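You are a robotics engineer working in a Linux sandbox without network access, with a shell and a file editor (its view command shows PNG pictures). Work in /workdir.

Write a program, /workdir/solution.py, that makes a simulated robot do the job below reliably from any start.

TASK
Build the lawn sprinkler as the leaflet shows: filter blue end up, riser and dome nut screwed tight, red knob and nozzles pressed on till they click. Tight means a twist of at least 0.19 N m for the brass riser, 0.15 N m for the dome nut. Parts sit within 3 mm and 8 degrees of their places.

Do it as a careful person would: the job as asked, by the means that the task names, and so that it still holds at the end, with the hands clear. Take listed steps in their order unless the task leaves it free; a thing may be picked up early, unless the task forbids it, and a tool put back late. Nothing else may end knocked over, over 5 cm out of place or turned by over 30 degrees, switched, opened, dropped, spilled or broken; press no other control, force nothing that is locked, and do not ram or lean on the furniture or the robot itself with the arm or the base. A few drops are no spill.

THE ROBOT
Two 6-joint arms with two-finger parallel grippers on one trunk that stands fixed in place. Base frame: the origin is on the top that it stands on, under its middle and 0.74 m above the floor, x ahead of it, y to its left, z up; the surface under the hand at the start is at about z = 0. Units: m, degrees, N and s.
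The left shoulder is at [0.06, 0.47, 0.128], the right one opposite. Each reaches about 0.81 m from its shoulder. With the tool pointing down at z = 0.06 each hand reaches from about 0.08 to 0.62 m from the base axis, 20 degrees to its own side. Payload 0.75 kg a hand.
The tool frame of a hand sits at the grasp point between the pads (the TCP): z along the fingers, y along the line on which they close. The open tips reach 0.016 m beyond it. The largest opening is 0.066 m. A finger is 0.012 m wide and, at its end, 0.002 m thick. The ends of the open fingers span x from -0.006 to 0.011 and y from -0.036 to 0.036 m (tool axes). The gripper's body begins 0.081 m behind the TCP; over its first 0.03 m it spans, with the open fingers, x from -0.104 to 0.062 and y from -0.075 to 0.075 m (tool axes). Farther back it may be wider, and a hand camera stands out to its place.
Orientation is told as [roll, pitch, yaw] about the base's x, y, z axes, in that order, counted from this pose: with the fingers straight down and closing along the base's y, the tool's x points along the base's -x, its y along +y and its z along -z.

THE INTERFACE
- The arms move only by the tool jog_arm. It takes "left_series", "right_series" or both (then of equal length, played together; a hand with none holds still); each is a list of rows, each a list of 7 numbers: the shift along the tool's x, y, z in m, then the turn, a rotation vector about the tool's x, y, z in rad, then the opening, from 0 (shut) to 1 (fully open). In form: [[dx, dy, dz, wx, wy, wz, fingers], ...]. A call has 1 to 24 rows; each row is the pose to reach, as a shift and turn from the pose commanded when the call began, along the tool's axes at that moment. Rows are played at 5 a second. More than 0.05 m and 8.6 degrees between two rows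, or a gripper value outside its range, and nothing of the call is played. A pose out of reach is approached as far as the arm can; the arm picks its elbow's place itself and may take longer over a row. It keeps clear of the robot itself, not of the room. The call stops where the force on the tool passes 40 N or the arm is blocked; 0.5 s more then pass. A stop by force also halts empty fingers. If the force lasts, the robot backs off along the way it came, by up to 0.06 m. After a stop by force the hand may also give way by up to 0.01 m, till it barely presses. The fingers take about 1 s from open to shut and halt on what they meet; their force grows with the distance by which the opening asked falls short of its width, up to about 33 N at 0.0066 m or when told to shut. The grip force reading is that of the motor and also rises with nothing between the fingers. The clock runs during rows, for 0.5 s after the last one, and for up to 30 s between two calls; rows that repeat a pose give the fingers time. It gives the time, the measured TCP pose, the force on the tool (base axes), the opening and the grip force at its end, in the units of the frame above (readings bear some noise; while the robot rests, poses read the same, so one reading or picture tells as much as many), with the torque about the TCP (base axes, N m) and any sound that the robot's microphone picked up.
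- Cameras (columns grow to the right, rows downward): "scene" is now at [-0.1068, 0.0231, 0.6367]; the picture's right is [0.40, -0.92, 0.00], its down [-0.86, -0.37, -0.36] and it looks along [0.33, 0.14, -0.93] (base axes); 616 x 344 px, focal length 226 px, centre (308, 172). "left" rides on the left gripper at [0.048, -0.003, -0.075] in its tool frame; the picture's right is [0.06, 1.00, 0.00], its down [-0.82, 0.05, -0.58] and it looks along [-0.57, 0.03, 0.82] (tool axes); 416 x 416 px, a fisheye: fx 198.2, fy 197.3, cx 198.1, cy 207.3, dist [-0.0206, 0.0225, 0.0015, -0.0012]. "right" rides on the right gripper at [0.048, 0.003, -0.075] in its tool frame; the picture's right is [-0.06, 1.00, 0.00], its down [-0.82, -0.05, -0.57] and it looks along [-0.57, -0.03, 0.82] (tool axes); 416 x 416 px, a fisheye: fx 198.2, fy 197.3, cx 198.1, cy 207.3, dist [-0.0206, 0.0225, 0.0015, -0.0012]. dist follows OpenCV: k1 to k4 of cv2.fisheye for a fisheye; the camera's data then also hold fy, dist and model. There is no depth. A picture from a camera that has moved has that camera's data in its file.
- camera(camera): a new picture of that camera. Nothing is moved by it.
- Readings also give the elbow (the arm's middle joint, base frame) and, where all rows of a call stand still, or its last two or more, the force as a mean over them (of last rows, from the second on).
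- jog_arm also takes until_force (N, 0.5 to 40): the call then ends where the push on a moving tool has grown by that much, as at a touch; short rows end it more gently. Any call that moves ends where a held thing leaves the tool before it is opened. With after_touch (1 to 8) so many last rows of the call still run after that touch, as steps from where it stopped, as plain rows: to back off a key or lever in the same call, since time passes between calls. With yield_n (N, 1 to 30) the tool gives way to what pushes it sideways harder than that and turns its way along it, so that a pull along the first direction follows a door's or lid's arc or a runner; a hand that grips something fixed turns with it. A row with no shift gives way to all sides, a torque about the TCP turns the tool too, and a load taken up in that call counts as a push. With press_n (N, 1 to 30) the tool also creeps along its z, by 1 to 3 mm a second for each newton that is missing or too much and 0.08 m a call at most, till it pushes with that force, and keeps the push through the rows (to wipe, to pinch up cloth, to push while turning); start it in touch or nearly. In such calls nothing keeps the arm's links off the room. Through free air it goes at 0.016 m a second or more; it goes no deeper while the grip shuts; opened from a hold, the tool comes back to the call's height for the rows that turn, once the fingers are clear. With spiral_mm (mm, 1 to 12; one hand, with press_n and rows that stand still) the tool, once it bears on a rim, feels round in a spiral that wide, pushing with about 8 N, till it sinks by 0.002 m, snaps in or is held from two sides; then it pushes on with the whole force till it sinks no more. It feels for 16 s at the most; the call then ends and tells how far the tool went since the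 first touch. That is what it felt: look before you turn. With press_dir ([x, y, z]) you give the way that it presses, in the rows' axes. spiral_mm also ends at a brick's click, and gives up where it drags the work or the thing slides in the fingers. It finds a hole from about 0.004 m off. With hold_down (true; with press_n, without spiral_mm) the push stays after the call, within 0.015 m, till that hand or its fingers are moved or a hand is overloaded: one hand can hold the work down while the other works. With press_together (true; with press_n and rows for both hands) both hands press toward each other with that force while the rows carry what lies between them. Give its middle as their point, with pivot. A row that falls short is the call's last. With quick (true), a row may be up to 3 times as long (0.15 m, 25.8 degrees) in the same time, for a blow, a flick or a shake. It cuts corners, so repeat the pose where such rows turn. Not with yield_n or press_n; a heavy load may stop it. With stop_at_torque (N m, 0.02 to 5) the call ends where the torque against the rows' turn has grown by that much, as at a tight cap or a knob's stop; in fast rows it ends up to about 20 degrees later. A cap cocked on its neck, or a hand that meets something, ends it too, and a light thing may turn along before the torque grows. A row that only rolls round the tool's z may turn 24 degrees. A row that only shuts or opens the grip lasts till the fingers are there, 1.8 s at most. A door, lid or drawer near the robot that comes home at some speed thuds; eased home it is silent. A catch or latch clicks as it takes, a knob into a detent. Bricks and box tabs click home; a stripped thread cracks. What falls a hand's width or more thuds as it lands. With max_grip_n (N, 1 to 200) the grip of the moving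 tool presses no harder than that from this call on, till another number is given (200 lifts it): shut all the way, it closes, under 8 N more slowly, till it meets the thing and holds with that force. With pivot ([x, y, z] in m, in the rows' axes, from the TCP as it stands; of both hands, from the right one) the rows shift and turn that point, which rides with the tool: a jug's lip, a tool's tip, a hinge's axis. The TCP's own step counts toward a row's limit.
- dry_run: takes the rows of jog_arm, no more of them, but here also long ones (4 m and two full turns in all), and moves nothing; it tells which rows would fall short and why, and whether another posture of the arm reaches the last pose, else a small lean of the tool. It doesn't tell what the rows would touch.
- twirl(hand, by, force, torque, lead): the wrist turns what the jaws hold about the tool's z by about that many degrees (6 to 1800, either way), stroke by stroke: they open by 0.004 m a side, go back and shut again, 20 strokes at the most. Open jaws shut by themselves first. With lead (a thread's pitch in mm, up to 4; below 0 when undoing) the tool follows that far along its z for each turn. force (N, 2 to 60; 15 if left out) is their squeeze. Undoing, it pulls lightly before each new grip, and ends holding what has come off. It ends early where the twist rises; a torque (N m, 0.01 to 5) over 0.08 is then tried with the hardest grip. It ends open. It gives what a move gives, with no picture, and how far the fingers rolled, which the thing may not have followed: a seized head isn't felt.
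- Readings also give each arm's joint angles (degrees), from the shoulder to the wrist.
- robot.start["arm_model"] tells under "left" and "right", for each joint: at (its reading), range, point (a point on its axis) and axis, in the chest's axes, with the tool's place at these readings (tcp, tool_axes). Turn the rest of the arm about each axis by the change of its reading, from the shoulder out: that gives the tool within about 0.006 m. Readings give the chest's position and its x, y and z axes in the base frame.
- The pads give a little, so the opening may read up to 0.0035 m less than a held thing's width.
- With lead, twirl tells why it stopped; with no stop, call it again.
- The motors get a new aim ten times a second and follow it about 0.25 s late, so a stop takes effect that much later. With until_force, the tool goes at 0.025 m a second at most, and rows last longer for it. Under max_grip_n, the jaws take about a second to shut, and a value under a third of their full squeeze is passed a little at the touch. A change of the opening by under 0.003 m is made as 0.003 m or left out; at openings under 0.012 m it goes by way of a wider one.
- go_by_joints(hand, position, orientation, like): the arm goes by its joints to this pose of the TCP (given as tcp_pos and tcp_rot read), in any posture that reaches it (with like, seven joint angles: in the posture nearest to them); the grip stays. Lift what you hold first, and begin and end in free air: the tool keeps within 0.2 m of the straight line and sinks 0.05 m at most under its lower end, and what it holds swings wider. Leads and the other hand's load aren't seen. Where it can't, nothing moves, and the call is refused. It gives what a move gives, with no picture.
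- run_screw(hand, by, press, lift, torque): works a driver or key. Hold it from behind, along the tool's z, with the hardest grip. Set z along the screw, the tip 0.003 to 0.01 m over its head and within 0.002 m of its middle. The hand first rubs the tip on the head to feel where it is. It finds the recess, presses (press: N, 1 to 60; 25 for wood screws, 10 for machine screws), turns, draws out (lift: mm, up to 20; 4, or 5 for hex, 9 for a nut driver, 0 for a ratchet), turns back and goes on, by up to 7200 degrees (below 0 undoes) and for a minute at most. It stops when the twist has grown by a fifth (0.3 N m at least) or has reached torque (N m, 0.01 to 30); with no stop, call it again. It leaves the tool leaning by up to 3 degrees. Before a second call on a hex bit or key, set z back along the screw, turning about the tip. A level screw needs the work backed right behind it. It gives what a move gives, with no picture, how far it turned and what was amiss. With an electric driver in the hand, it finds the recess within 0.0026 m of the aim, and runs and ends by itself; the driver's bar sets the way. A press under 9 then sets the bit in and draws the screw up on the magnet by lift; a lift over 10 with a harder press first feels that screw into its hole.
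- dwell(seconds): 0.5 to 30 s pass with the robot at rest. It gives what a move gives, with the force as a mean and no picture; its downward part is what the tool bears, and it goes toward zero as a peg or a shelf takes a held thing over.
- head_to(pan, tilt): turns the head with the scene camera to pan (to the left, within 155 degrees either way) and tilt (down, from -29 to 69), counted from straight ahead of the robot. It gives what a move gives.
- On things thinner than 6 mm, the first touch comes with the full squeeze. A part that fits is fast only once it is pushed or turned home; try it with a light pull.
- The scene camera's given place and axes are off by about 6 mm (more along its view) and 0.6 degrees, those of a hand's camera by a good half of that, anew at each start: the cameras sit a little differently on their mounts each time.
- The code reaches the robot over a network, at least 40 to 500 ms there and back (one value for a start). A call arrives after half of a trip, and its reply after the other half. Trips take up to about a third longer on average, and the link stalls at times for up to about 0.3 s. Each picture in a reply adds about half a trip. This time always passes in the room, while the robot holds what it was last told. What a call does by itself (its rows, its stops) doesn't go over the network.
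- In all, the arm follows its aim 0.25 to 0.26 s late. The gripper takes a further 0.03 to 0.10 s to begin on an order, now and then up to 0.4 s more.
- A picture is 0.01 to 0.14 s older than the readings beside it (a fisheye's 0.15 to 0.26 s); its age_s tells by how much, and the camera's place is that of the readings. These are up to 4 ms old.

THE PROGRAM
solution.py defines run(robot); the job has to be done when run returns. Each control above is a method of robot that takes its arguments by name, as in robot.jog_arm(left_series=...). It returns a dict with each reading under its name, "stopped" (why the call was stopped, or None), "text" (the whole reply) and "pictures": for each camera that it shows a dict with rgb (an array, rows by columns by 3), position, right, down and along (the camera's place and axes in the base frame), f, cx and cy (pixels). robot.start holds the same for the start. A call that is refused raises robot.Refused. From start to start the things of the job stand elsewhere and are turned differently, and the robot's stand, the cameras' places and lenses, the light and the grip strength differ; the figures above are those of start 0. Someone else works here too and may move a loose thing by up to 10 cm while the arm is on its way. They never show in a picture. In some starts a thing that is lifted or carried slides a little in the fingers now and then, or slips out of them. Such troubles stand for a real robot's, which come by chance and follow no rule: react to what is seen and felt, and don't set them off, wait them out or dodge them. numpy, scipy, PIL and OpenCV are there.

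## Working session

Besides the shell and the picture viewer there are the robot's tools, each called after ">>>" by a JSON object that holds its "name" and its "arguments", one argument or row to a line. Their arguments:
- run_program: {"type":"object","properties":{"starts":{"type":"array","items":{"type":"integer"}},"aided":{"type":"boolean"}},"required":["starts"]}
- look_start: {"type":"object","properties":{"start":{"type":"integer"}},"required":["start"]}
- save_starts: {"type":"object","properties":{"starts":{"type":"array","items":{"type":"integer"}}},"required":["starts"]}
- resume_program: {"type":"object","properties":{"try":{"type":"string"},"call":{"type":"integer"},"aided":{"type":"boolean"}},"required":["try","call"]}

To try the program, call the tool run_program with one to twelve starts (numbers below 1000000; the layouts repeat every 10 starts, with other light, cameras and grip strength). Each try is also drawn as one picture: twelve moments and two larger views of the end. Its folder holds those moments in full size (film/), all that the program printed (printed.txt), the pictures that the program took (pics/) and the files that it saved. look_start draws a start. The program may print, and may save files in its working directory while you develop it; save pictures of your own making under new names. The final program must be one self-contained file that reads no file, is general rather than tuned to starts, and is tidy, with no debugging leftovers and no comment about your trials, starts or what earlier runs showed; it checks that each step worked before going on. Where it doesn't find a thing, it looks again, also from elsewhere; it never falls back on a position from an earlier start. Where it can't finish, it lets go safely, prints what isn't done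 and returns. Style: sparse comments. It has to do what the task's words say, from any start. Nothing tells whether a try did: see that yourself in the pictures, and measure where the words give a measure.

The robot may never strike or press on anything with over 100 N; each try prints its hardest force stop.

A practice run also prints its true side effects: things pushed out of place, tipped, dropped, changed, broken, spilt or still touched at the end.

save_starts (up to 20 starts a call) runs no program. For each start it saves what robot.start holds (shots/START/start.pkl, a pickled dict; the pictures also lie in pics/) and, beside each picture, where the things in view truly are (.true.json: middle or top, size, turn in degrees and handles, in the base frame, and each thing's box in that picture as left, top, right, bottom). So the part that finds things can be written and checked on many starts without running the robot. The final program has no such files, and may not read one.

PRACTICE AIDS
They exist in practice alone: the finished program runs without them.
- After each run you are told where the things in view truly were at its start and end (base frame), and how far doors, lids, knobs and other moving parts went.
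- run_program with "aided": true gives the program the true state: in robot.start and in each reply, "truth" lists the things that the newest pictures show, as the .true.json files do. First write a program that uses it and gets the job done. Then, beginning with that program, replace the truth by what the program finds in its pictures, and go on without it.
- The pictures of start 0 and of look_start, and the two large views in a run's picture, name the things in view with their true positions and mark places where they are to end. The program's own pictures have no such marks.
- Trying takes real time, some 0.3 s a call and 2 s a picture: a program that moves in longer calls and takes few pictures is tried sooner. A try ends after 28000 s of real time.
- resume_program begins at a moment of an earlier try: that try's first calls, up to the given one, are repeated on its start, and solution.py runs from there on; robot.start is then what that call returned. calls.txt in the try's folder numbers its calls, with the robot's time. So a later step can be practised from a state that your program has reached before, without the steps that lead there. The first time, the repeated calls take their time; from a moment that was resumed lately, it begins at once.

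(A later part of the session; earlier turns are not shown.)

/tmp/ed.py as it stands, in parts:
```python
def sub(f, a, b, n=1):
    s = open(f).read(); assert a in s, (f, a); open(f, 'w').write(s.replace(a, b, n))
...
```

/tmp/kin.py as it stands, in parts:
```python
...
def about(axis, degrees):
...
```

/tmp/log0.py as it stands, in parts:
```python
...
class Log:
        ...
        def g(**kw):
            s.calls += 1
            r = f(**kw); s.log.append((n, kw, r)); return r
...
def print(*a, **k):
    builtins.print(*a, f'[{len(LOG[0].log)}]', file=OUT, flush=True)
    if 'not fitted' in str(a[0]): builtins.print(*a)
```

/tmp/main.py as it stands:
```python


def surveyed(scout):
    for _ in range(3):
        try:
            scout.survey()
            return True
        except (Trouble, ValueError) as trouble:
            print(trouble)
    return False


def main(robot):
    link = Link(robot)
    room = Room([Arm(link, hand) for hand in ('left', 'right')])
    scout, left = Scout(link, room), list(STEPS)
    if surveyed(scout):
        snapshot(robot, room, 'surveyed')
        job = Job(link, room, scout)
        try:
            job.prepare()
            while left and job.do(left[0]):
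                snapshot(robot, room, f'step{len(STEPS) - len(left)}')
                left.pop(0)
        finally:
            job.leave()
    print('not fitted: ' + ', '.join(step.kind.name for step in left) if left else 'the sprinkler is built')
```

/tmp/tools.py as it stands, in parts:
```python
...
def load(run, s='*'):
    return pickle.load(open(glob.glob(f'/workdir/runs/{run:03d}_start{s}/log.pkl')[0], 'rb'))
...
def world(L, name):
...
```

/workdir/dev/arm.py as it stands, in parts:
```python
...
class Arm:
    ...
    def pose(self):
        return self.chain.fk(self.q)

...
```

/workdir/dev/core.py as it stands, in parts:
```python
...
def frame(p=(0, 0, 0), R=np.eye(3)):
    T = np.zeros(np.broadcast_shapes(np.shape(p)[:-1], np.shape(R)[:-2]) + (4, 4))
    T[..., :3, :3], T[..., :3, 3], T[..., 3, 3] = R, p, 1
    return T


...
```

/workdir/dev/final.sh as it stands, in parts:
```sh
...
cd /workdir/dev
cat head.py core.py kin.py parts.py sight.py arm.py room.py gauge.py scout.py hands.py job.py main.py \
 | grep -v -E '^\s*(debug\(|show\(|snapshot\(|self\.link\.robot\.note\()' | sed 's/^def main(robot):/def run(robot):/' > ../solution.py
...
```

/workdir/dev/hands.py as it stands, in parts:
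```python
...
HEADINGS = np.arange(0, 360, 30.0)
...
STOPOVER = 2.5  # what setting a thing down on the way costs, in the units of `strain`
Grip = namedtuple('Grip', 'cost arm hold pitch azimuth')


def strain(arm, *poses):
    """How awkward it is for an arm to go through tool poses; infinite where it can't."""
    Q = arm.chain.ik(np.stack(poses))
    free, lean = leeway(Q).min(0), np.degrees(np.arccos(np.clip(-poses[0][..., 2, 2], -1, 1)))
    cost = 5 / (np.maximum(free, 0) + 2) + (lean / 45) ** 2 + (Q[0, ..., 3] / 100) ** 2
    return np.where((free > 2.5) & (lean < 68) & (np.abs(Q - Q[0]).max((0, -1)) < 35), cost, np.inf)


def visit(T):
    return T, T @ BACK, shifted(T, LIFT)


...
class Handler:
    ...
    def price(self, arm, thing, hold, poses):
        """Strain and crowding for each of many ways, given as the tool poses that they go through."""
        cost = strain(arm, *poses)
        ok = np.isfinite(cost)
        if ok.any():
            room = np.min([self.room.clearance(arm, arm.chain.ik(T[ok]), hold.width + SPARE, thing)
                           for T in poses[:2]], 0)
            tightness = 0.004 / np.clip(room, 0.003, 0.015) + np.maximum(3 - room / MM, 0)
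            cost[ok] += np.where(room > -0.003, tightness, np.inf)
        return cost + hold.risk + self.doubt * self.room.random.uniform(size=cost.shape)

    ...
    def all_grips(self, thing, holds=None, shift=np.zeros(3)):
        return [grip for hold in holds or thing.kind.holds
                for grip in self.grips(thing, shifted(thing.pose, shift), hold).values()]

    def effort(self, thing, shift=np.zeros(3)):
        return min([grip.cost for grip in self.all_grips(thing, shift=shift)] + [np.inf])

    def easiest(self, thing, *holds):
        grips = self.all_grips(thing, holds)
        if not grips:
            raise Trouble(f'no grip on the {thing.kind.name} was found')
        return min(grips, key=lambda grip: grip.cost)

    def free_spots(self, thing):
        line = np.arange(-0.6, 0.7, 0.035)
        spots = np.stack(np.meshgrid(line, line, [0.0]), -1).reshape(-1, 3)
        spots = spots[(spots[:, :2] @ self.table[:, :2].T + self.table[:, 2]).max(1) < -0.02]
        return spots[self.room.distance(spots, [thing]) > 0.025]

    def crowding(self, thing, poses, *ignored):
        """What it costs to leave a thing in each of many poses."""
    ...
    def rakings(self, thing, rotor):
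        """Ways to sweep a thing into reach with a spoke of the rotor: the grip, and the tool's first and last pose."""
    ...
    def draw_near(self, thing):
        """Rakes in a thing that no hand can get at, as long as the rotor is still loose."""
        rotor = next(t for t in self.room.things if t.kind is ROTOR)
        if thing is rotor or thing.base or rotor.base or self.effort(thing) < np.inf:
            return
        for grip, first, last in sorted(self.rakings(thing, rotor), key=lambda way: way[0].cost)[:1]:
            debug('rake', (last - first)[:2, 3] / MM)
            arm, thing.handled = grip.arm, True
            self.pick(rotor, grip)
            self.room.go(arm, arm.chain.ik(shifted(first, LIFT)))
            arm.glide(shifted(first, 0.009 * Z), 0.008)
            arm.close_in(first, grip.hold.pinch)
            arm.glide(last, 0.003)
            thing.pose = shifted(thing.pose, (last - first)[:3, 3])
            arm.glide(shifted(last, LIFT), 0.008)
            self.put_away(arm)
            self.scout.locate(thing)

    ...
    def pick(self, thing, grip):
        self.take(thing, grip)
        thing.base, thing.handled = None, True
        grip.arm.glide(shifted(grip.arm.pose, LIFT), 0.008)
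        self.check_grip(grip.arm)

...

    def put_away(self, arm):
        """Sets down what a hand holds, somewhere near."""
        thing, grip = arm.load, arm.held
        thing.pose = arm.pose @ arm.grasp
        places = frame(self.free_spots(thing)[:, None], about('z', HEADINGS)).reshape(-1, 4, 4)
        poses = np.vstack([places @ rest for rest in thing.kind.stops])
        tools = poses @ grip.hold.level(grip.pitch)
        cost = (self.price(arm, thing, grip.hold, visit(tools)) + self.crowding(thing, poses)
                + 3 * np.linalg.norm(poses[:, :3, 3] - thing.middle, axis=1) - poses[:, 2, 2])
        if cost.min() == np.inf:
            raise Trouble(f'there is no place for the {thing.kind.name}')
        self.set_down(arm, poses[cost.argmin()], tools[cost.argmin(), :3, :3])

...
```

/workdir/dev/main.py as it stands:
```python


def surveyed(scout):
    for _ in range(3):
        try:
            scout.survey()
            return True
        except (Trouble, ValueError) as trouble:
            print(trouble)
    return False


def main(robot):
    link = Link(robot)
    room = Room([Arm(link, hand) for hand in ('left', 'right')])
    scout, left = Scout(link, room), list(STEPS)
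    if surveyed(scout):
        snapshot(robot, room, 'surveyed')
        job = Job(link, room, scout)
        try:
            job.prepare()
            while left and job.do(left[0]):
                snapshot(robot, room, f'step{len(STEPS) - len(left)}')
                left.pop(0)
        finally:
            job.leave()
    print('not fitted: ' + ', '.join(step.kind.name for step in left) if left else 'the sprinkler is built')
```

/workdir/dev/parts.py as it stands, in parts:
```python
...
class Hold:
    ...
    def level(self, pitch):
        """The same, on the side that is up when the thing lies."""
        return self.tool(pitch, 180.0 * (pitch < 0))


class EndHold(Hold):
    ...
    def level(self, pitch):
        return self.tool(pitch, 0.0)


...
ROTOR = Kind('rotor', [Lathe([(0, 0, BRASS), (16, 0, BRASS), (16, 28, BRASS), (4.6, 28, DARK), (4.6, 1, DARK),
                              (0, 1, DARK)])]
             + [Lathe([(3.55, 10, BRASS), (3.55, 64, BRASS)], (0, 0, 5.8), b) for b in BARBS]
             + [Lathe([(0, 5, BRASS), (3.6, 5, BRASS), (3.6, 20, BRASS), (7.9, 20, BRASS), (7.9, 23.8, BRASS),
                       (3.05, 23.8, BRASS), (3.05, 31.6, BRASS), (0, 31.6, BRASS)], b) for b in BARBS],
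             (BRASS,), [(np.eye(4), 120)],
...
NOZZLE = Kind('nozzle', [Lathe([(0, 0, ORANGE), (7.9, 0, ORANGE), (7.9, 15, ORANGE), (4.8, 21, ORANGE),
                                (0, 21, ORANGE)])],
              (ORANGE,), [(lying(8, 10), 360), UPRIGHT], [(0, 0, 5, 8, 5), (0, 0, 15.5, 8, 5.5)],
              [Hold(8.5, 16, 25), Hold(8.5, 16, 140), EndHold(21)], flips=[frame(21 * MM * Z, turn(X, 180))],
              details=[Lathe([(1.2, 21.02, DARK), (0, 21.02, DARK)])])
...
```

```bash
cd /workdir/dev; cat room.py arm.py; cat tools.py | head -111
```

```text
# ---------------------------------------------------------------- keeping clear

# Balls (x, y, z, radius) that fill a finger, the hand, the upper arm and the forearm.
FINGER = np.array([(-0.5, 1.5, 12.5, 3), (5.5, 1.5, 12.5, 3), (-2.5, 4, 4, 4), (7, 4, 4, 4), (-6, 8, -8, 6),
                   (8, 8, -8, 6), (-10, 13, -25, 11), (11, 13, -25, 11), (-15, 17, -48, 17), (15, 17, -48, 17),
                   (-12, 14, -70, 16), (12, 14, -70, 16)]) * MM
HAND = np.array([(x, y, -95, 20) for x in (-14, 14) for y in (-58, -29, 0, 29, 58)]
                + [(48, 0, -81, 18), (-50, 0, -112, 25), (-82, 0, -108, 30), (0, 0, -128, 39), (0, 0, -165, 36),
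                   (0, 0, -200, 39)]) * MM
UPPER = np.array([(0, 0, 80, 30), (0, 0, 130, 24), (0, 0, 170, 24), (0, 0, 210, 24), (5, 0, 250, 28),
                  (20, 0, 295, 38), (60, 0, 300, 38)]) * MM
FORE = np.array([(0, 0, z, r + 3) for z, r in ((45, 32), (90, 22), (130, 22), (170, 26), (210, 30), (255, 32))]) * MM
# Upright cylinders (x, y, radius, top): the mast's foot and the arms' bases.
BASES = np.array([(0, 0, 0.055, 0.05)] + [(x, y, r, top) for y in (-0.47, 0.47) for x, r, top in (
    (0.06, 0.113, 0.085), (0.06, 0.06, 0.17), (-0.06, 0.09, 0.055))])


class Thing:
    def __init__(self, kind, pose, base=None):
        self.kind, self.pose, self.base = kind, pose, base
        self.handled = self.fitted = False

    @property
    def middle(self):
        return apply(self.pose, self.kind.middle)

    @property
    def upright(self):
        return bool(self.pose[2, 2] > 0.9)

    def part_of(self, other):
        return self is other or (self.base is not None and self.base.part_of(other))

    def posts(self):
        """Upright cylinders that cover it."""
        bulk, c = self.kind.bulk, abs(self.pose[2, 2])
        p, s = apply(self.pose, bulk[:, :3]), np.sqrt(max(0.0, 1 - c * c))
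        radius, half = bulk[:, 3], bulk[:, 4]
        return np.column_stack([p[:, :2], np.hypot(radius, half * s), p[:, 2] + half * c + radius * s])


def body(arm, Q, gap, loaded=True):
    """Centres of the arm's balls for each posture, and their radii; the upper arm's come last."""
    jaw = FINGER + [0, gap / 2, 0, 0]
    hand = [jaw, jaw * [1, -1, 1, 1], HAND]
    if loaded and arm.load:
        bulk = arm.load.kind.bulk
        hand.append(np.column_stack([apply(arm.grasp, bulk[:, :3]), np.hypot(bulk[:, 3], bulk[:, 4])]))
    points, R = arm.chain.links(np.atleast_2d(Q))
    groups = [(np.vstack(hand) + [0, 0, TOOL, 0], 5), (FORE, 2), (UPPER, 1)]
    return (np.concatenate([points[j][:, None] + b[:, :3] @ np.swapaxes(R[j], 1, 2) for b, j in groups], 1),
            np.concatenate([b[:, 3] for b, _ in groups]))


def corner(a, b):
    return np.hypot(np.maximum(a, 0), np.maximum(b, 0)) + np.minimum(np.maximum(a, b), 0)


def from_posts(P, posts):
    across = np.hypot(P[..., :1] - posts[:, 0], P[..., 1:2] - posts[:, 1]) - posts[:, 2]
    return corner(across, P[..., 2:] - posts[:, 3]).min(-1)


def from_balls(P, centres, radii):
    return (np.linalg.norm(P[..., None, :] - centres, axis=-1) - radii).min(-1)


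class Room:
    def __init__(self, arms):
        self.arms, self.things, self.leaflet, self.posts = arms, [], None, BASES
        self.random = np.random.default_rng(0)

    def move(self, thing, pose):
        """Notes a new pose of a thing and of all that it carries."""
        for other in self.things:
            if other.base is thing:
                self.move(other, pose @ inv(thing.pose) @ other.pose)
        thing.pose = pose

    @contextmanager
    def as_if_built(self):
        """Counts the space that the finished sprinkler will fill as taken."""
        x, y = self.things[0].pose[:2, 3]
        self.posts = np.vstack([BASES, (x, y, 0.076, 0.155), (x, y, 0.016, 0.165)])
        try:
            yield
        finally:
            self.posts = BASES

    def ground(self, P):
        """Height of the table, or of the foot's cone, under points."""
        r = np.linalg.norm(P[..., :2] - self.things[0].pose[:2, 3], axis=-1)
        return np.interp(r, [0.021, 0.085, 0.0851], [0.024, 0.0062, 0])

    def slope(self, thing, pose):
        """The turn of the ground under a loose thing."""
        out = (apply(pose, thing.kind.middle) - self.things[0].pose[:3, 3]) * [1, 1, 0]
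        on_cone = thing.handled and not thing.base and np.linalg.norm(out) < 0.085
        return turn(np.cross(Z, out), 15.5 * on_cone)

    def distance(self, P, without=()):
        """From points to the nearest thing on the table, the leaflet or the robot's stand."""
        d = np.minimum.reduce([from_posts(P, self.posts), np.hypot(P[..., 0] + 0.28 * P[..., 2], P[..., 1]) - 0.03,
                               self.from_leaflet(P), np.maximum(0.76 - np.abs(P[..., 1]), P[..., 2] - 0.25)])
        for thing in self.things:
            if thing not in without and all(thing is not arm.load for arm in self.arms):
                posts = thing.posts()
                low, high = (posts[:, :2] - posts[:, 2:3]).min(0), (posts[:, :2] + posts[:, 2:3]).max(0)
                near = np.all((P > np.r_[low - 0.09, -1]) & (P < np.r_[high, posts[:, 3].max()] + 0.09), -1)
                d[near] = np.minimum(d[near], from_posts(P[near], posts))
        return d

    def from_leaflet(self, P):
        if self.leaflet is None:
            return np.ones(P.shape[:-1])
        p = apply(inv(self.leaflet), P)
        faces = [(p[..., ::2] - a) @ unit([b[1] - a[1], a[0] - b[0]]) for a, b in zip(EASEL, EASEL[1:])]
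        return corner(np.maximum.reduce(faces + [p[..., 2] - EASEL[1, 1]]), np.abs(p[..., 1]) - EASEL_HALF) - 0.0025

    def clearance(self, arm, Q, gap=None, handling=None):
        """The least room that is left around the arm in each posture.

        With `handling`, that thing is no obstacle, nor is the other arm, which will make way."""
        P, r = body(arm, Q, max(arm.opening * JAW, arm.gap) if gap is None else gap, not handling)
        n = len(UPPER)
        above = P[..., 2] - self.ground(P)
        d = np.minimum(self.distance(P, [handling]), above + 0.003 + 5 * np.minimum(above - r, 0))
        d[:, -n:] = self.from_leaflet(P[:, -n:])
        if not handling:
            other = self.arms[arm is self.arms[0]]
            centres, radii = body(other, other.q, JAW)
            d = np.minimum(d, from_balls(P, centres[0], radii + 0.02))
        hand = slice(0, -n - len(FORE))
        d[:, hand] = np.minimum(d[:, hand], from_balls(P[:, hand], P[:, None, -n:], r[-n:] + 0.005))
        return (d - r).min(1)

    def route(self, arm, goal, margin=0.025):
        """A clear path to a posture, as low and as short as may be."""
        if leeway(goal) < -2.5:
            raise Trouble(f'the {arm.hand} arm cannot reach')
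        start = arm.q
        ends = self.clearance(arm, [start, goal])

        def raised(q, t):
            return q + t * np.r_[0, min(q[1], -15) - q[1], 65 - q[2], 0, 0, 0]

        def tried(corners, margin):
            path = np.vstack([np.linspace(a, b, int(np.abs(b - a).max() / 2.5) + 2)
                              for a, b in zip(corners, corners[1:])])
            tips = arm.chain.fk(path)[:, :3, 3]
            needed = np.minimum.reduce([np.full(len(path), margin)] + [
                room - 0.003 + 0.15 * np.linalg.norm(tips - tip, axis=1) for room, tip in zip(ends, tips[[0, -1]])])
            for part in (slice(2, None, 5), slice(None)):
                if len(path[part]) and (self.clearance(arm, path[part]) < needed[part]).any():
                    return None
            return path

        plans = [[start, goal]]
        plans += [[start, raised(start, t), raised(goal, t), goal] for t in (0.08, 0.16, 0.3, 0.5, 0.75, 1)]
        for k in range(400):
            noise = self.random.normal(size=(2, 6)) * [1, 1, 1, 2, 2, 3] * (2 + k / 15)
            plans.append([start] + [np.clip(raised(q, self.random.uniform()) + e, *LIMITS.T)
                                    for q, e in zip((start, goal), noise)] + [goal])
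        for corners in plans:
            path = tried(corners, margin)
            if path is not None:
                return path
        raise Trouble(f'no clear way for the {arm.hand} arm')

    def go(self, arm, goal, margin=0.025):
        arm.follow(self.route(arm, goal, margin))

    def viewpoints(self, arm, point, span, lean, floor, offset=-0.15):
        """Clear postures in which the hand's camera sees a point, with the hand at least `floor` up."""
        n, rng = 3000, self.random
        R = (Rot.from_rotvec(heading(rng.uniform(0, 360, n)).T * rng.uniform(0, lean, (n, 1))).as_matrix()
             @ about('z', rng.uniform(0, 360, n)) @ DOWN)
        ahead = unit(rng.normal([offset, 0, 1], [0.06, 0.08, 0], (n, 3))) * rng.uniform(*span, (n, 1))
        Q = arm.chain.ik(frame(point - (R @ (arm.mount[:3, 3] + ahead)[..., None])[..., 0], R))
        Q = Q[(leeway(Q) > 4) & (np.abs(Q[:, 3]) < 80)][:250]
        if not len(Q):
            return Q
        return Q[(self.clearance(arm, Q, JAW) > 0.4 * floor) & (body(arm, Q, JAW)[0][..., 2].min(1) > floor)]

    def hand_over(self, arm):
        """Gets the other arm out of this one's way."""
        self.park(self.arms[arm is self.arms[0]])

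    def park(self, arm):
        """Lifts an arm out of the other's way and out of the scene camera's view."""
        postures = np.array([[waist, -25, 75, 0, 100, 0] for waist in (-25, -45, 0)], float)
        goal = postures[np.argmax(np.minimum(self.clearance(arm, postures), 0.05))]
        if np.abs(arm.q - goal).max() > 8:
            self.go(arm, goal)


# ---------------------------------------------------------------- moving an arm

JAW = 0.066
STIFFNESS = np.array([1.25, 4.4, 4.0, 0.5, 1.7, 0.18])  # N m for each degree that a joint trails


class Trouble(Exception):
    """Something went wrong that a new attempt may mend."""


class Halt(Trouble):
    """A move ended before its last row."""


class Link:
    """The robot, its latest readings and the clicks heard so far."""

    def __init__(self, robot):
        self.robot, self.reading, self.clicks = robot, robot.start, 0

    def call(self, name, **arguments):
        try:
            self.reading = getattr(self.robot, name)(**arguments)
        except self.robot.Refused as refusal:
            raise Trouble(f'{name} was refused: {refusal}') from None
        heard = self.reading['text'].partition('heard')[2].partition('\n')[0]
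        self.clicks += 'click' in heard or 'snap' in heard
        return self.reading

    def picture(self, camera):
        return View(self.robot.camera(camera=camera)['pictures'][camera])


class Arm:
    """Postures and poses are the true ones, but for `read`, `goal` and `aim`, which are the motors'."""

    def __init__(self, link, hand):
        side = 1 if hand == 'left' else -1
        self.link, self.hand = link, hand
        self.stated = Chain([0.06, 0.47 * side, 0.128], -side)
        self.chain, self.offset = self.stated, np.zeros(6)
        self.mount = inv(self.stated.fk(self.read)) @ View(link.reading['pictures'][hand]).pose
        self.opening, self.load, self.grasp, self.held = 1.0, None, None, None
        self.aim = self.slack = None

    @property
    def read(self):
        """The joint readings, sharpened by those of the tool's pose."""
        q = read_joints(self.link.reading, self.hand)
        weight = np.repeat([15.0, 1.0], 3)
        J = self.stated.jacobian(q) * weight[:, None]
        miss = difference(read_pose(self.link.reading, self.hand), self.stated.fk(q)) * weight
        return q + np.degrees(np.linalg.solve(J.T @ J + np.eye(6), J.T @ miss))

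    @property
    def q(self):
        return self.read + self.offset

    @property
    def pose(self):
        return self.chain.fk(self.q)

    @property
    def end(self):
        """Where the lower end of the held thing is."""
        return apply(self.pose, self.grasp[:3, 3])

    @property
    def gap(self):
        return self.link.reading[self.hand + '_finger_gap']

    @property
    def empty(self):
        return self.gap < 4 * MM

    @property
    def force(self):
        return np.array(self.link.reading[self.hand + '_wrist_force'])

    @property
    def torque(self):
        """What the last joint exerts, clockwise as seen from behind the hand."""
        return -float(np.dot(self.link.reading[self.hand + '_moment'], read_pose(self.link.reading, self.hand)[:3, 2]))

    def lag(self, q):
        """How far each joint trails its aim for its weight, and how far either way for its friction."""
        points, axes, T = self.stated.joints(q)
        elbow, wrist, tip = ((np.cross(p - points, -Z) * axes).sum(1) for p in (points[2], points[4], T[:3, 3]))
        sag = [0, -1.1 * elbow[1] - 1.3 * wrist[1] - 0.7 * tip[1], 0.05 - 1.9 * wrist[2] - 0.3 * tip[2],
               -2.7 * tip[3], -1.8 * tip[4], 0]
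        drag = [0.22, 0.15 + 1.15 * abs(wrist[1]), 0.18 + 0.9 * abs(wrist[2]), 0.15, 0.1 + 1.1 * abs(tip[4]), 0.3]
        return np.array(sag), np.array(drag)

    def sync(self):
        """Makes the commanded pose known, at the start and after a stop."""
        self.slack = np.zeros(6)
        self.aim = self.read + self.lag(self.read)[0]
        T = self.stated.fk(self.aim)
        self.link.call('go_by_joints', hand=self.hand, position=T[:3, 3].tolist(),
                       orientation=Rot.from_matrix(T[:3, :3] @ DOWN).as_euler('xyz', degrees=True).tolist(),
                       like=np.insert(self.aim, 2, 0).tolist())

    def rows(self, aims):
        D = inv(self.stated.fk(self.aim)) @ self.stated.fk(aims)
        rows = np.column_stack([D[:, :3, 3], rotvec(D[:, :3, :3]), np.full(len(D), self.opening)])
        return {self.hand + '_series': rows.tolist()}

    def play(self, aims, **options):
        for k in range(0, len(aims), 24):
            part = np.array(aims[k:k + 24])
            reply = self.link.call('jog_arm', **self.rows(part), **options)
            self.aim = part[-1]
            if reply['stopped'] or 'as far as the arm can' in reply['text']:
                self.sync()
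                raise Halt(f'the {self.hand} arm was held up: {reply["stopped"] or "out of reach"}')

    def drive(self, postures, push=np.zeros(3), rest=2):
        """Goes through postures, a row each; `push` is a force to exert at the end."""
        aims, last = [], self.read
        for goal in np.array(postures) - self.offset:
            sag, drag = self.lag(goal)
            self.slack = np.clip(self.slack + 4 * (goal - last), -drag, drag)
            aims.append(goal + sag + self.slack)
            last = goal
        aims[-1] = aims[-1] + self.chain.jacobian(postures[-1])[:3].T @ push / STIFFNESS
        aims = [self.aim] + aims
        d = difference(self.stated.fk(aims[1:]), self.stated.fk(aims[:-1]))
        counts = (np.linalg.norm(d.reshape(-1, 2, 3), axis=2) // [0.046, 0.14] + 1).max(1).astype(int)
        self.play([aim for a, b, n in zip(aims, aims[1:], counts) for aim in np.linspace(a, b, n + 1)[1:]]
                  + aims[-1:] * rest)

    def nudge(self, shift):
        """A small shift with no turn commanded, which the motors follow best."""
        drag = 0.8 * self.lag(self.read)[1]
        gain = np.degrees(np.linalg.inv(self.stated.jacobian(self.aim))[:, :3])
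        effect = np.radians(self.chain.jacobian(self.q)[:3])
        slack, step = np.clip(self.slack, -drag, drag), shift
        for _ in range(40):
            moved = slack + gain @ step - np.clip(slack + gain @ step, -drag, drag)
            step = step + 0.7 * (shift - effect @ moved)
        aims = self.stated.ik(shifted(self.stated.fk(self.aim), np.array([step, step])))
        if leeway(aims).min() < -3:
            raise Trouble(f'the {self.hand} arm cannot reach')
        self.slack = np.clip(slack + aims[-1] - self.aim, -drag, drag)
        self.play(aims)

    def follow(self, path, pace=0.04):
        """Follows a densely sampled path, by at most `pace` a row, easing in and out."""
        T = self.chain.fk(path)
        d = difference(T[1:], T[:-1])
        effort = np.maximum.reduce([np.linalg.norm(d[:, :3], axis=1) / pace, np.linalg.norm(d[:, 3:], axis=1) / 0.12,
                                    np.abs(np.diff(path, axis=0)).max(1) / 10])
        run = np.r_[0, np.cumsum(effort + 1e-9)]
        steps = np.cumsum(np.r_[0.6, np.ones(int(run[-1])), 0.4]) if run[-1] > 0.6 else np.ones(1)
        self.drive(np.column_stack([np.interp(steps / steps[-1] * run[-1], run, v) for v in path.T]))

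    def line(self, start, end, count=12):
        d = difference(end, start) * np.linspace(0, 1, count)[:, None]
        return self.chain.ik(frame(start[:3, 3] + d[:, :3], Rot.from_rotvec(d[:, 3:]).as_matrix() @ start[:3, :3]))

    def glide(self, pose, pace=0.012):
        path = self.line(self.pose, pose)
        if leeway(path).min() < -2.5:
            raise Trouble(f'the {self.hand} arm cannot reach')
        self.follow(path, pace)

    def centre(self, point, tip, axes=(1, 1, 0)):
        """Shifts along the given axes till the point `tip` of the tool is at `point`."""
        for _ in range(5):
            miss = (point - apply(self.pose, tip)) * axes
            self.link.robot.note(tag='creep', miss=miss, strain=-1)
            if np.linalg.norm(miss / [0.6, 0.6, 1.2]) < MM:
                return
            self.nudge(0.7 * miss)

    def feel(self, force):
        """Bears down on a rim and feels round for the hole."""
        down = self.stated.jacobian(self.read)[:3] @ np.linalg.solve(self.chain.jacobian(self.q), np.r_[-Z, 0, 0, 0])
        self.link.call('jog_arm', **self.rows([self.aim] * 3), press_n=force, spiral_mm=3,
                       press_dir=(unit(down) @ self.stated.fk(self.aim)[:3, :3]).tolist())
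        self.sync()

    def close_in(self, pose, tip, way=-Z, patience=3 * MM):
        """Creeps along `way` till the point `tip` of the tool is where `pose` has it, or till it is held up.

        Returns the distance that is left."""
        def miss():
            return apply(pose, tip) - apply(self.pose, tip)

        strain, whole, idle = 0.0, miss() @ way, self.force
        while miss() @ way > 0.4 * MM and strain < (patience if np.linalg.norm(self.force - idle) < 16 else MM):
            before = miss()
            left = before @ way
            stride = min(left + 0.2 * MM, np.clip(min(left / 4, (whole - left) / 3), 1.2 * MM, 3 * MM))
            self.nudge((0.6 if strain < MM else 0.2) * (before - left * way) + stride * way)
            short = stride - (left - miss() @ way)
            strain = strain + min(short, stride) if short > stride / 2 else max(0.0, 0.7 * strain + short)
            self.link.robot.note(tag='creep', miss=miss(), strain=strain)
        return miss() @ way

    def push(self, force):
        self.drive([self.q], -force * Z, 3)

    def roll(self, degrees, pace, rest=0, **options):
        """Turns the hand about its own axis, clockwise as seen from behind."""
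        steps = np.linspace(0, degrees, int(abs(degrees) / pace) + 2)[1:]
        aims = self.aim + np.r_[steps, [degrees] * rest][:, None] * self.chain.sense * np.eye(6)[5]
        for part in np.array_split(aims, int(abs(degrees) / 150) + 1):
            self.play(part, **options)

    def grip(self, gap, **options):
        self.opening = float(np.clip(gap / JAW, 0, 1))
        self.play([self.aim] * 2, **options)

    def look(self):
        """A picture from the hand, with the camera where it truly is."""
        view = self.link.picture(self.hand)
        view.pose = self.pose @ self.mount
        view.clutter = [(fingers(self.gap), inv(self.mount))]
        view.hide(fingers(self.gap), self.pose)
        if self.load:
            self.load.pose = self.pose @ self.grasp
        return view
import numpy as np, cv2, pickle, glob, json
from scipy.spatial.transform import Rotation as Rot
from scipy.optimize import least_squares
def load(run, s='*'):
    return pickle.load(open(glob.glob(f'/workdir/runs/{run:03d}_start{s}/log.pkl')[0], 'rb'))
def grid(ims, n, path='/tmp/a.png'):
    ims = list(ims)
    h = max(i.shape[0] for i in ims); w = max(i.shape[1] for i in ims)
    ims = [cv2.copyMakeBorder(i, 0, h - i.shape[0], 0, w - i.shape[1], cv2.BORDER_CONSTANT) for i in ims]
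    while len(ims) % n: ims.append(ims[0] * 0)
    g = np.vstack([np.hstack(ims[i:i + n]) for i in range(0, len(ims), n)])
    cv2.imwrite(path, g[:, :, ::-1])
def up(im, k): return cv2.resize(np.ascontiguousarray(im), None, fx=k, fy=k, interpolation=cv2.INTER_CUBIC)
from core import *
def draw(view, items, k=4, box=None, idx=None, reach=None, flip=True, all_edges=False):
    im = up(view.rgb.astype(np.uint8), k)
    for i in (range(len(items)) if idx is None else idx):
        if not any(s.traced for s in items[i][0]): continue
        P, px, nrm, col = outline(view, items, i)
        for q in px: cv2.circle(im, tuple(np.round(((q + 0.5) * k - 0.5) * 16).astype(int)), 14, (255, 0, 255), -1, cv2.LINE_AA, 4)
        if reach and len(px):
            off, w = find_edges(view, px, nrm, col, reach)
            for q, ww in zip(px + off[:, None] * nrm, w):
                if ww > 0.15: cv2.circle(im, tuple(np.round(((q + 0.5) * k - 0.5) * 16).astype(int)), 10, (0, 255, 255), -1, cv2.LINE_AA, 4)
    if box: im = im[box[1] * k:box[3] * k, box[0] * k:box[2] * k]
    return im[::-1, ::-1] if flip else im
def devfit(views, make, x0, reaches=(12, 8, 5, 3, 2, 2), prior=None, scale=None, verbose=False):
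    """make(x) -> for each view a list of items. Geometry may depend on x: residual = distance of edge points to new outline."""
    from scipy.spatial import cKDTree
    x = np.array(x0, float)
    for reach in reaches:
        obs = []
        for v, items in zip(views, make(x)):
            for i in range(len(items)):
                if not any(s.traced for s in items[i][0]): continue
                P, px, nrm, col = outline(v, items, i)
                if len(px) == 0: continue
                off, w = find_edges(v, px, nrm, col, reach)
                ok = w > 0.15
                obs.append((views.index(v), i, px[ok], nrm[ok], off[ok], w[ok], P[ok], items[i]))
        def raw(v, item):
            solids, T = item; P = []; D = []
            for s in solids:
                if s.traced:
                    A = T @ s.T; p, d = s.contour(inv(A)[:3, 3], 2.0 * np.linalg.norm(apply(A, s.centre)) / v.f[0]); P.append(apply(A, p)); D.append(d @ A[:3, :3].T)
            return np.vstack(P), np.vstack(D)
        def res(y):
            M = make(y); out = []
            for vi, i, px, nrm, off, w, P0, _ in obs:
                P, D = raw(views[vi], M[vi][i])
                j = cKDTree(P).query(P0)[1]
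                Q = P[j] + D[j] * ((P0 - P[j]) * D[j]).sum(1, keepdims=True)
                out.append(((views[vi].project(Q) - px) * nrm).sum(1) - off)
            return np.concatenate(out)
        r0 = res(x); W = np.concatenate([o[5] for o in obs])
        J = np.column_stack([np.clip((res(x + np.eye(len(x))[k] * 0.02) - r0) / 0.02, -8, 8) for k in range(len(x))])
        dx = np.zeros(len(x)); pw = np.full(len(x), 1e-3) if prior is None else 1 / np.array(prior, float) ** 2
        for it in range(8):
            r = r0 + J @ dx; c = max(0.35, reach / (2 + 2 * it))
            w = W / (1 + (r / c) ** 2)
            H = J.T @ (J * w[:, None]) / 0.5 + np.diag(pw)
            dx = -np.linalg.solve(H, J.T @ (w * r0) / 0.5 + pw * (x - x0))
        x = x + dx
        if verbose: print(reach, len(r), np.median(np.abs(r)).round(3))
    return x, np.sqrt(np.diag(np.linalg.inv(H))), np.median(np.abs(r))
def mt(x): return frame(np.array(x[:3]) * MM, Rot.from_rotvec(np.radians(x[3:6])).as_matrix())
np.set_printoptions(precision=2, suppress=True, linewidth=180)
for _f in ('kin','parts','sight','arm','room','gauge','scout','hands','job'): exec(open(f'/workdir/dev/{_f}.py').read())
CH = {'left': Chain([0.06, 0.47, 0.128], -1), 'right': Chain([0.06, -0.47, 0.128], 1)}
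PAL = np.array([[0,0,0],[0,255,0],[255,255,0],[255,0,0],[255,130,0],[0,80,255],[255,255,255],[150,60,160],[30,30,70],[0,0,0]], float)
def classes(v): return (v.colour @ PAL).clip(0, 255).astype(np.uint8)
def start(s): return pickle.load(open(f'/workdir/shots/{s}/start.pkl', 'rb'))
def plot(series, w=420, h=300, title=''):
    im = np.full((h, w, 3), 255, np.uint8); allv = np.concatenate([np.asarray(s) for s in series]); lo, hi = allv.min() - 1e-3, allv.max() + 1e-3
    for s, c in zip(series, [(200, 0, 0), (0, 0, 220), (0, 150, 0), (150, 0, 150), (0, 0, 0), (200, 150, 0)]):
        P = np.column_stack([10 + np.arange(len(s)) * (w - 20) / (len(s) - 1), h - 10 - (np.asarray(s) - lo) / (hi - lo) * (h - 35)]).astype(np.int32)
        cv2.polylines(im, [P], False, c, 1, cv2.LINE_AA)
        for p in P: cv2.circle(im, tuple(map(int, p)), 2, c, -1)
    cv2.putText(im, f'{title} range {hi - lo:.2f}', (5, 15), 0, 0.5, (0, 0, 0)); return im
KINDS = {k.name: k for k in (FOOT, KNOB, FILTER, RISER, BUSH, ROTOR, NUT, NOZZLE, BOARD)}
class FakeLink:
    def __init__(s, L): s.reading = L[0][2]; s.robot = s; s.L = L
    def note(s, **k): pass
def state(L, name=None):
    return [kw for n, kw, r in L if n == 'note' and kw.get('tag') == 'state' and name in (None, kw['name'])][-1]
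def arms_of(L, st=None):
    st = st or state(L); link = FakeLink(L); out = {}
    for hand, d in zip(('left', 'right'), st['arms']):
        a = Arm.__new__(Arm); side = 1 if hand == 'left' else -1
        a.link, a.hand, a.stated = link, hand, CH[hand]; a.chain = Chain(d['shoulder'], -side); a.offset, a.mount, a.load, a.opening = d['offset'], d['mount'], None, 1.0
        out[hand] = a
    return out
def view_at(L, arms, i):
    """The hand view of log entry i (a camera call)."""
    a = arms[L[i][1]['camera']]
    a.link.reading = next(r for n, kw, r in L[i::-1] if n not in ('note', 'camera'))
    a.link.picture = lambda c: View(L[i][2]['pictures'][c])
    v = a.look(); v.tool = a.pose; v.gap = a.gap
    return v
def crop(view, point, half, k, items=None, reach=None):
    c = view.project(apply(inv(view.pose), point)).round().astype(int)
    c = np.clip(c, half, 416 - half)
    return draw(view, items or [], k, (c[0] - half, c[1] - half, c[0] + half, c[1] + half), idx=[0] if items else [], reach=reach)
def world(L, name):
    st = state(L, name); arms = list(arms_of(L, st).values())
    for a in arms: a.link.reading = L[0][2]
    room = Room(arms); room.leaflet = st['leaflet']
    for d in st['things']:
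        t = Thing(KINDS[d['kind']], d['pose']); vars(t).update({k: v for k, v in d.items() if k != 'kind'}); room.things.append(t)
    for t in room.things: t.base = None if t.base is None else room.things[t.base]
    return room, Job(arms[0].link, room, Scout(arms[0].link, room))
```

```bash
cd /workdir/dev; grep -n "class Hold" -A32 parts.py; grep -n "class Kind" -A28 parts.py; grep -n "^ROTOR\|^HUB\|^NOZZLE" -A7 parts.py
```

```text
45:class Hold:
46-    """A way of pinching a thing: how far up its axis, how wide it is there, how far the hand may lean from it."""
47-
48-    def __init__(self, height, width, lean, azimuths=range(0, 360, 10), centred=False, least=0, risk=0.0):
49-        self.height, self.width, self.azimuths = height * MM, width * MM, np.array(azimuths, float)
50-        self.pitches = np.array([s * p for p in PITCHES if least <= p <= lean for s in ((1, -1) if p else (1,))], float)
51-        self.pinch, self.risk = np.array([0 if centred else 2.7, 0, 13]) * MM, risk
52-
53-    def tool(self, pitch, azimuth):
54-        """The tool's pose in the thing's frame."""
55-        R, a = grip_axes(azimuth, pitch), np.radians(pitch)
56-        height = np.maximum(self.height, (1.5 + 3 * np.cos(a) + 5.3 * np.abs(np.sin(a))) * MM * (np.abs(pitch) < 60))
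57-        return frame(height[..., None] * Z - R @ self.pinch, R)
58-
59-    def level(self, pitch):
60-        """The same, on the side that is up when the thing lies."""
61-        return self.tool(pitch, 180.0 * (pitch < 0))
62-
63-
64-class EndHold(Hold):
65-    """Pinching a lying thing from end to end; the sign of the pitch tells which way round."""
66-
67-    def __init__(self, length):
68-        super().__init__(length / 2, length, 0, risk=1.5)
69-        self.pitches = np.array([1.0, -1.0])
70-
71-    def tool(self, pitch, azimuth):
72-        R = about('z', azimuth) @ about('x', 90 * pitch) @ about('y', 90)
73-        return frame(self.height * Z - R @ self.pinch, R)
74-
75-    def level(self, pitch):
76-        return self.tool(pitch, 0.0)
77-
79:class Kind:
80-    """A sort of thing. Its frame has z along its axis, from the lower end; sizes are in mm.
81-
82-    `bulk` lists cylinders (x, y, z, radius, half height) that fill it. It is fitted in the first of its `holds` and
83-    moved about in the others. `slip` is how far it may be seen to shift in the fingers: across, along and in degrees.
84-    `guises` are the ways that it may look after a fall, `flips` the turns that hardly change its outline.
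85-    `details` are solids too small to be seen but in the fingers."""
86-
87-    def __init__(self, name, solids, colours, rests, bulk, holds=(None,), squeeze=200, cell=3.0, faint=0.45,
88-                 slip=(4, 4, 10), proper=None, flips=(), details=()):
89-        self.name, self.solids, self.colours, self.rests, self.cell = name, solids, colours, rests, cell
90-        self.bulk, self.final, self.holds, self.squeeze = np.array(bulk, float) * MM, holds[0], holds[1:], squeeze
91-        self.faint, self.slip, self.proper, self.guises, self.flips = faint, slip, proper or self, [self], flips
92-        self.close_up = [*solids, *details]
93-        self.stops = [np.eye(4)] + [pose for pose, _ in rests if abs(pose[2, 2]) < 0.5]
94-        self.middle = Z * ((self.bulk[:, 2] + self.bulk[:, 4]).max() / 2)
95-
96-    @cached_property
97-    def stances(self):
98-        return [Stance(self.solids, self.colours, pose, period, self.cell) for pose, period in self.rests]
99-
100-
101-def prism(radius, z0, z1, sides):
102-    return [radius * heading(360 * (k + 0.5) / sides) + z * Z for k in range(sides) for z in (z0, z1)]
103-
104-
105-def box(xs, ys, zs):
106-    return [(x, y, z) for x in xs for y in ys for z in zs]
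107-
144:ROTOR = Kind('rotor', [Lathe([(0, 0, BRASS), (16, 0, BRASS), (16, 28, BRASS), (4.6, 28, DARK), (4.6, 1, DARK),
145-                              (0, 1, DARK)])]
146-             + [Lathe([(3.55, 10, BRASS), (3.55, 64, BRASS)], (0, 0, 5.8), b) for b in BARBS]
147-             + [Lathe([(0, 5, BRASS), (3.6, 5, BRASS), (3.6, 20, BRASS), (7.9, 20, BRASS), (7.9, 23.8, BRASS),
148-                       (3.05, 23.8, BRASS), (3.05, 31.6, BRASS), (0, 31.6, BRASS)], b) for b in BARBS],
149-             (BRASS,), [(np.eye(4), 120)],
150-             [(0, 0, 14, 16, 14)] + [(*(f * b[:2]), z, r, h) for b in BARBS for f, z, r, h in (
151-                 (0.35, 6, 6, 3.5), (0.55, 6, 6, 3.5), (0.75, 6, 6, 3.5), (1, 13, 8, 11), (1, 28, 3, 4))],
--
153:HUB = Hold(19, 32, 0, centred=True)
154-DOME = [(13.8, 11, BRASS), (13, 15.1, BRASS), (10.6, 18.7, BRASS), (6.9, 21.4, BRASS), (2.4, 22.8, BRASS),
155-        (0, 23, BRASS)]
156-# The nut's wall mirrors the table while it stands, so its outline is no guide then.
157-NUT = Kind('dome nut', [Lathe(DOME), Lathe([(0, 0, BRASS), (13.8, 0, BRASS), DOME[0]], traced=False)],
158-           (BRASS,), [UPRIGHT], [(0, 0, 7, 14.2, 7), (0, 0, 18, 11, 5)],
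159-           [Hold(6.5, 28.4, 0, centred=True), Hold(6.5, 28.4, 55)], cell=4, slip=(1, 3, 1))
160-# Toppled, it lies past level. A quarter turn leaves it aslant, and from there it drops onto its base.
--
167:NOZZLE = Kind('nozzle', [Lathe([(0, 0, ORANGE), (7.9, 0, ORANGE), (7.9, 15, ORANGE), (4.8, 21, ORANGE),
168-                                (0, 21, ORANGE)])],
169-              (ORANGE,), [(lying(8, 10), 360), UPRIGHT], [(0, 0, 5, 8, 5), (0, 0, 15.5, 8, 5.5)],
170-              [Hold(8.5, 16, 25), Hold(8.5, 16, 140), EndHold(21)], flips=[frame(21 * MM * Z, turn(X, 180))],
171-              details=[Lathe([(1.2, 21.02, DARK), (0, 21.02, DARK)])])
172-POSTS = [np.array([x, 0, 14]) for x in (2, 51.5)]
173-BOARD = Kind('board', [Block(box((-75, 75), (-22, 22), (0, 6)), WOOD), Block(box((-75, -31), (-22, 22), (0, 20)), WOOD)]
174-             + [Lathe([(5.5, 0, TABLE), (11.7, 0, TABLE), (11.7, 7.7, WHITE), (5.5, 7.7, WHITE)], p) for p in POSTS],
```

```bash
cd /workdir/dev; sed -n 152p parts.py; grep -n "^PITCHES" parts.py; cat moved.py; ls /workdir/runs | tail -9; grep -v '^\(r \|[0-9-]\)' /workdir/runs/045_start66/debug.txt | head -40 | cut -c1-200
```

```text
             [Hold(19, 32, 25), Hold(19, 32, 55)], cell=4)
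42:PITCHES = (0, 5, 10, 17, 25, 35, 40, 45, 55, 70, 90, 110, 130, 140)
"""usage: moved.py run start... -> when loose things on the table changed their true place"""
from tools import *
import sys
run = int(sys.argv[1])
for s in sys.argv[2:]:
    L = load(run, s); last = {}; out = []
    for j, (n, kw, r) in enumerate(L):
        T = r.get('truth') if n in ('camera', 'start') else None
        for t in [] if not T else T if isinstance(T, list) else T['things']:
            c, name = np.array(t['centre']), t['name'].split()[-1]
            known = last.setdefault(name, [])
            if c[2] > 0.03 and name not in ('leaflet', 'riser'): continue
            near = [k for k in known if np.linalg.norm(k[0][:2] - c[:2]) < 0.006]
            if near: near[0][1] = j
            else:
                if j > 60 and (len(known) >= (3 if name == 'nozzle' else 2 if name == 'bush' else 1)) and c[2] < 0.025: out.append(f"{name}@{j}:{(c[:2] * 100).round(1)}" + (f" prev seen {[(tuple((k[0][:2]*100).round().astype(int).tolist()), k[1]) for k in known]}" if name == 'nozzle' else ''))
                known.append([c, j])
    print(s, *out, sep='\n  ')
044_start62
044_start64
045_start59
045_start65
045_start66
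045_start67
045_start68
045_start69
045_start70
left [ 0.01  0.43  0.03 -3.02 -1.74  1.46] [216.5  159.42] -136.9; right [ 0.   -0.22 -0.28  0.81 -0.63  5.25] [209.2  156.37] -138.3; take nozzle l 1 4.7; set [28. 30.] ; take nozzle l 55 3.0; the no
no grip on the nozzle was found [306]
no grip on the nozzle was found [339]
no grip on the nozzle was found [372]
take red knob l -10 1.3; gate [-0.3  0.2]; left [-0.3 -0.7  0.4]; 9 36.9 0; 13 36.7 0; 17 35.6 1; (161, 113, 44, -154, 0) (191, 141, 23, -138, 0); the red knob is in place [449]
take filter l -5 0.4; gate [ 0.4 -0.4]; left [ 0.  -1.  24.8]; felt [ 5.3  3.  14.1]; (191, 141, 23, -138, 0); rise inf 0.15; the filter is not home [522]
rise inf 0.15; take filter l 55 4.8; set [35. 21.] up; take filter l -5 0.4; gate [-0.1 -0.5]; left [-0.1 -0.1 -0.2]; (208, 154, 40, 55, 0) (191, 141, 23, -138, 0); rise -0.7 0.86; the filter is in pl
take riser l 70 2.7; set [34. 25.] ; take riser l -45 1.9; set [38. 28.] up; take riser l 0 0.4; gate [-0.1 -0.1]; left [ 1.  -2.6 12.1]; felt [ 0.9 -0.8  5.8]; r 309 5.7; r 299 3.6; r 299 3.0; 48:0.1
take bush l -10 0.6; gate [-0.2  0.4]; left [-0.  -0.  -0.2]; (207, 157, 98, -111, 0) (192, 143, 23, -136, 0); rise 0.4 0.44; the bush is in place [1128]
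take rotor r -35 1.9; set [21. -4.] up; take rotor l -10 1.2; gate [-0.6 -0.1]; left [-0.1 -0.6 -0. ]; (190, 157, 118, 91, 0) (192, 143, 23, -136, 0); rise -0.6 0.81; the rotor is in place [1294]
take bush l -10 0.6; gate [0.1 0. ]; left [ 0.2 -0.4  0.3]; (207, 157, 98, -111, 0) (207, 156, 134, -99, 0) (192, 143, 23, -136, 0); rise 0.1 0.65; the bush is in place [1386]
take dome nut l -17 1.4; set [35. 28.] up; take dome nut l 0 0.7; gate [-0.4  0.2]; left [-0.4  0.8  8.1]; felt [-0.2  0.8  7.9]; r 154 6.8; r 299 5.0; r 304 4.8; r 299 3.5; r 299 2.8; r 299 0.3; r 29
spin [9 8 8 7 7 7 3 8 9 9 9 9]; take nozzle l 55 2.6; set [31. 28.] up; take nozzle l -5 0.6; gate [-0.5  0.3]; left [-0.  -0.7  3.1]; -0.0,-0.2; 0.0,-0.2; 0.2,-0.2; 0.3,-0.1; 2.6,0.3; 3.0,1.1; 3.0,1.
spin [10 10  9  9  8  7  2  7  7  8  8  9]; take nozzle l -45 5.9; set [31. 28.] up; take nozzle l -5 0.6; gate [ 0.1 -0.1]; left [ 1.5 -0.9  4.5]; -0.0,-0.0; -0.1,0.0; -0.2,-0.1; -0.2,0.0; -0.1,-0.1;
spin [9 8 8 8 9 9 4 8 8 8 8 8]; no grip on the nozzle was found [1903]
spin [9 8 8 8 9 9 4 8 8 8 8 8]; no grip on the nozzle was found [1937]
spin [9 8 8 9 9 9 4 8 8 8 8 8]; no grip on the nozzle was found [1971]
spin [9 9 8 9 9 9 5 8 8 8 8 8]; no grip on the nozzle was found [2004]
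spin [9 9 8 9 9 9 5 8 8 8 8 8]; no grip on the nozzle was found [2038]
spin [9 9 9 9 9 9 5 8 8 8 8 8]; no grip on the nozzle was found [2072]
spin [9 9 8 9 9 9 5 9 8 8 8 8]; no grip on the nozzle was found [2107]
spin [ 9  9  9  9  9 10  5  8  8  8  8  8]; no grip on the nozzle was found [2140]
the nozzle could not be fitted [2140]
not fitted: nozzle [2142]
```

```bash
cd /workdir/dev; export PYTHONPATH=$PYTHONPATH:.; grep -n "strain(\|doubt" *.py | grep -v "_old\|^e[0-9]*\.py" | cut -c1-160; cat ed.py
python3 - <<'E'
from ed import *
sub('hands.py', '''def strain(arm, *poses):
    """How awkward it is for an arm to go through tool poses; infinite where it can't."""''',
'''def strain(arm, poses, spare):
    """How awkward it is for an arm to go through tool poses; infinite where a joint has not `spare` degrees left."""''')
sub('hands.py', "(free > 2.5)", "(free > spare)")
sub('hands.py', "cost = strain(arm, *poses)", "cost = strain(arm, poses, 0.3 if self.doubt else 2.5)")
sub('hands.py', '''        for grip, first, last in sorted(self.rakings(thing, rotor), key=lambda way: way[0].cost)[:1]:
''', '''        ways = list(self.rakings(thing, rotor))
        if not ways and len({grip.arm for grip in self.all_grips(rotor)}) == 1:
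            grip = self.easiest(rotor)
            self.pick(rotor, grip)
            self.put_away(grip.arm, SHARED)
            ways = list(self.rakings(thing, rotor))
        for grip, first, last in sorted(ways, key=lambda way: way[0].cost)[:1]:
''')
sub('hands.py', '''    def put_away(self, arm):
        """Sets down what a hand holds, somewhere near."""
        thing, grip = arm.load, arm.held
        thing.pose = arm.pose @ arm.grasp
''', '''    def put_away(self, arm, near=None):
        """Sets down what a hand holds, close by or near a given point."""
        thing, grip = arm.load, arm.held
        thing.pose = arm.pose @ arm.grasp
        near = thing.middle if near is None else near
''')
sub('hands.py', "3 * np.linalg.norm(poses[:, :3, 3] - thing.middle, axis=1) - poses[:, 2, 2])", "3 * np.linalg.norm(poses[:, :3, 3] - near, axis=1) - poses[:, 2, 2])")
sub('hands.py', "Grip = namedtuple", "SHARED = np.array([0.25, 0, 0])  # where both arms reach well\nGrip = namedtuple")
E
cat > /tmp/t.py <<'E'
from tools import *
import time
debug = print
L = load(45, 66)
room, job = world(L, 'step0')
H = job.hands
rotor = next(t for t in room.things if t.kind is ROTOR)
for t in room.things:
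    print(t.kind.name, t.pose[:3,3], H.effort(t) if t.kind is NOZZLE else '')
thing = [t for t in room.things if t.kind is NOZZLE and H.effort(t) == np.inf][0]
H.doubt = 0.4; print('doubt', H.effort(thing), H.easiest(thing) if H.effort(thing) < 99 else None); H.doubt = 0
print({g.arm.hand for g in H.all_grips(rotor)})
grip = H.easiest(rotor); arm = grip.arm
places = frame(H.free_spots(rotor)[:, None], about('z', HEADINGS)).reshape(-1, 4, 4)
poses = np.vstack([places @ rest for rest in rotor.kind.stops])
tools = poses @ grip.hold.level(grip.pitch)
cost = H.price(arm, rotor, grip.hold, visit(tools)) + H.crowding(rotor, poses) + 3 * np.linalg.norm(poses[:, :3, 3] - SHARED, axis=1) - poses[:, 2, 2]
print(grip.pitch, poses[cost.argmin()][:3, 3], cost.min())
rotor.pose = poses[cost.argmin()]
print({g.arm.hand for g in H.all_grips(rotor)})
t = time.time(); ways = list(H.rakings(thing, rotor)); print(len(ways), time.time() - t, min(w[0].cost for w in ways))
E
python3 /tmp/t.py
```

```text
hands.py:12:def strain(arm, *poses):
hands.py:33:        self.link, self.room, self.scout, self.doubt, self.tried = link, room, scout, 0.0, []
hands.py:39:        cost = strain(arm, *poses)
hands.py:46:        return cost + hold.risk + self.doubt * self.room.random.uniform(size=cost.shape)
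job.py:312:            self.hands.doubt = 0.4 * max(0, attempt - 1)
mc.py:13:                ok = np.isfinite(strain(arm, *V))
why.py:11:                c = strain(arm, *V)[0]
def sub(f, a, b, n=1):
    s = open(f).read(); assert a in s, (f, a); open(f, 'w').write(s.replace(a, b, n))
def between(f, a, b, new):
    """replaces from the start of a up to the start of b"""
    s = open(f).read(); i = s.index(a); j = s.index(b, i + 1) if b else len(s); open(f, 'w').write(s[:i] + new + s[j:])
foot [0.21 0.16 0.  ] 
rotor [ 0.04 -0.16 -0.  ] 
riser [0.09 0.34 0.02] 
red knob [0.16 0.11 0.04] 
dome nut [ 0.2   0.42 -0.  ] 
nozzle [ 0.09 -0.03  0.01] 2.942724226864552
nozzle [0.28 0.3  0.01] 0.6250525322001056
nozzle [-0.05  0.19  0.01] inf
filter [ 0.29  0.24 -0.  ] 
board [ 0.38  0.42 -0.  ] 
bush [0.38 0.42 0.01] 
bush [0.4  0.47 0.01] 
doubt 5.578837849202753 Grip(cost=np.float64(5.199172566507017), arm=<tools.Arm object at 0x7f04a5c9f8c0>, hold=<tools.Hold object at 0x7f04a5537490>, pitch=np.float64(-35.0), azimuth=np.float64(190.0))
{'right'}
-40.0 [ 0.17 -0.11  0.  ] 0.9124383466970536
{'right', 'left'}
42 8.840223550796509 22.637668301541535
```

```bash
cd /workdir/dev; export PYTHONPATH=$PYTHONPATH:.
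python3 - <<'E'
from ed import *
sub('hands.py', "cost = 5 / (np.maximum(free, 0) + 2) + (lean", "cost = 5 / (np.maximum(free, 0) + 2) + 3 * (free < 2.5) + (lean")
sub('hands.py', '''        """Strain and crowding for each of many ways, given as the tool poses that they go through."""
''', '''        """Strain and crowding for each of many ways, given as the tool poses that they go through.

        After failures, `doubt` varies the choice and allows the joints nearer to their limits."""
''')
E
./mk.sh main.py
```

```text
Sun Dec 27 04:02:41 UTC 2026
```

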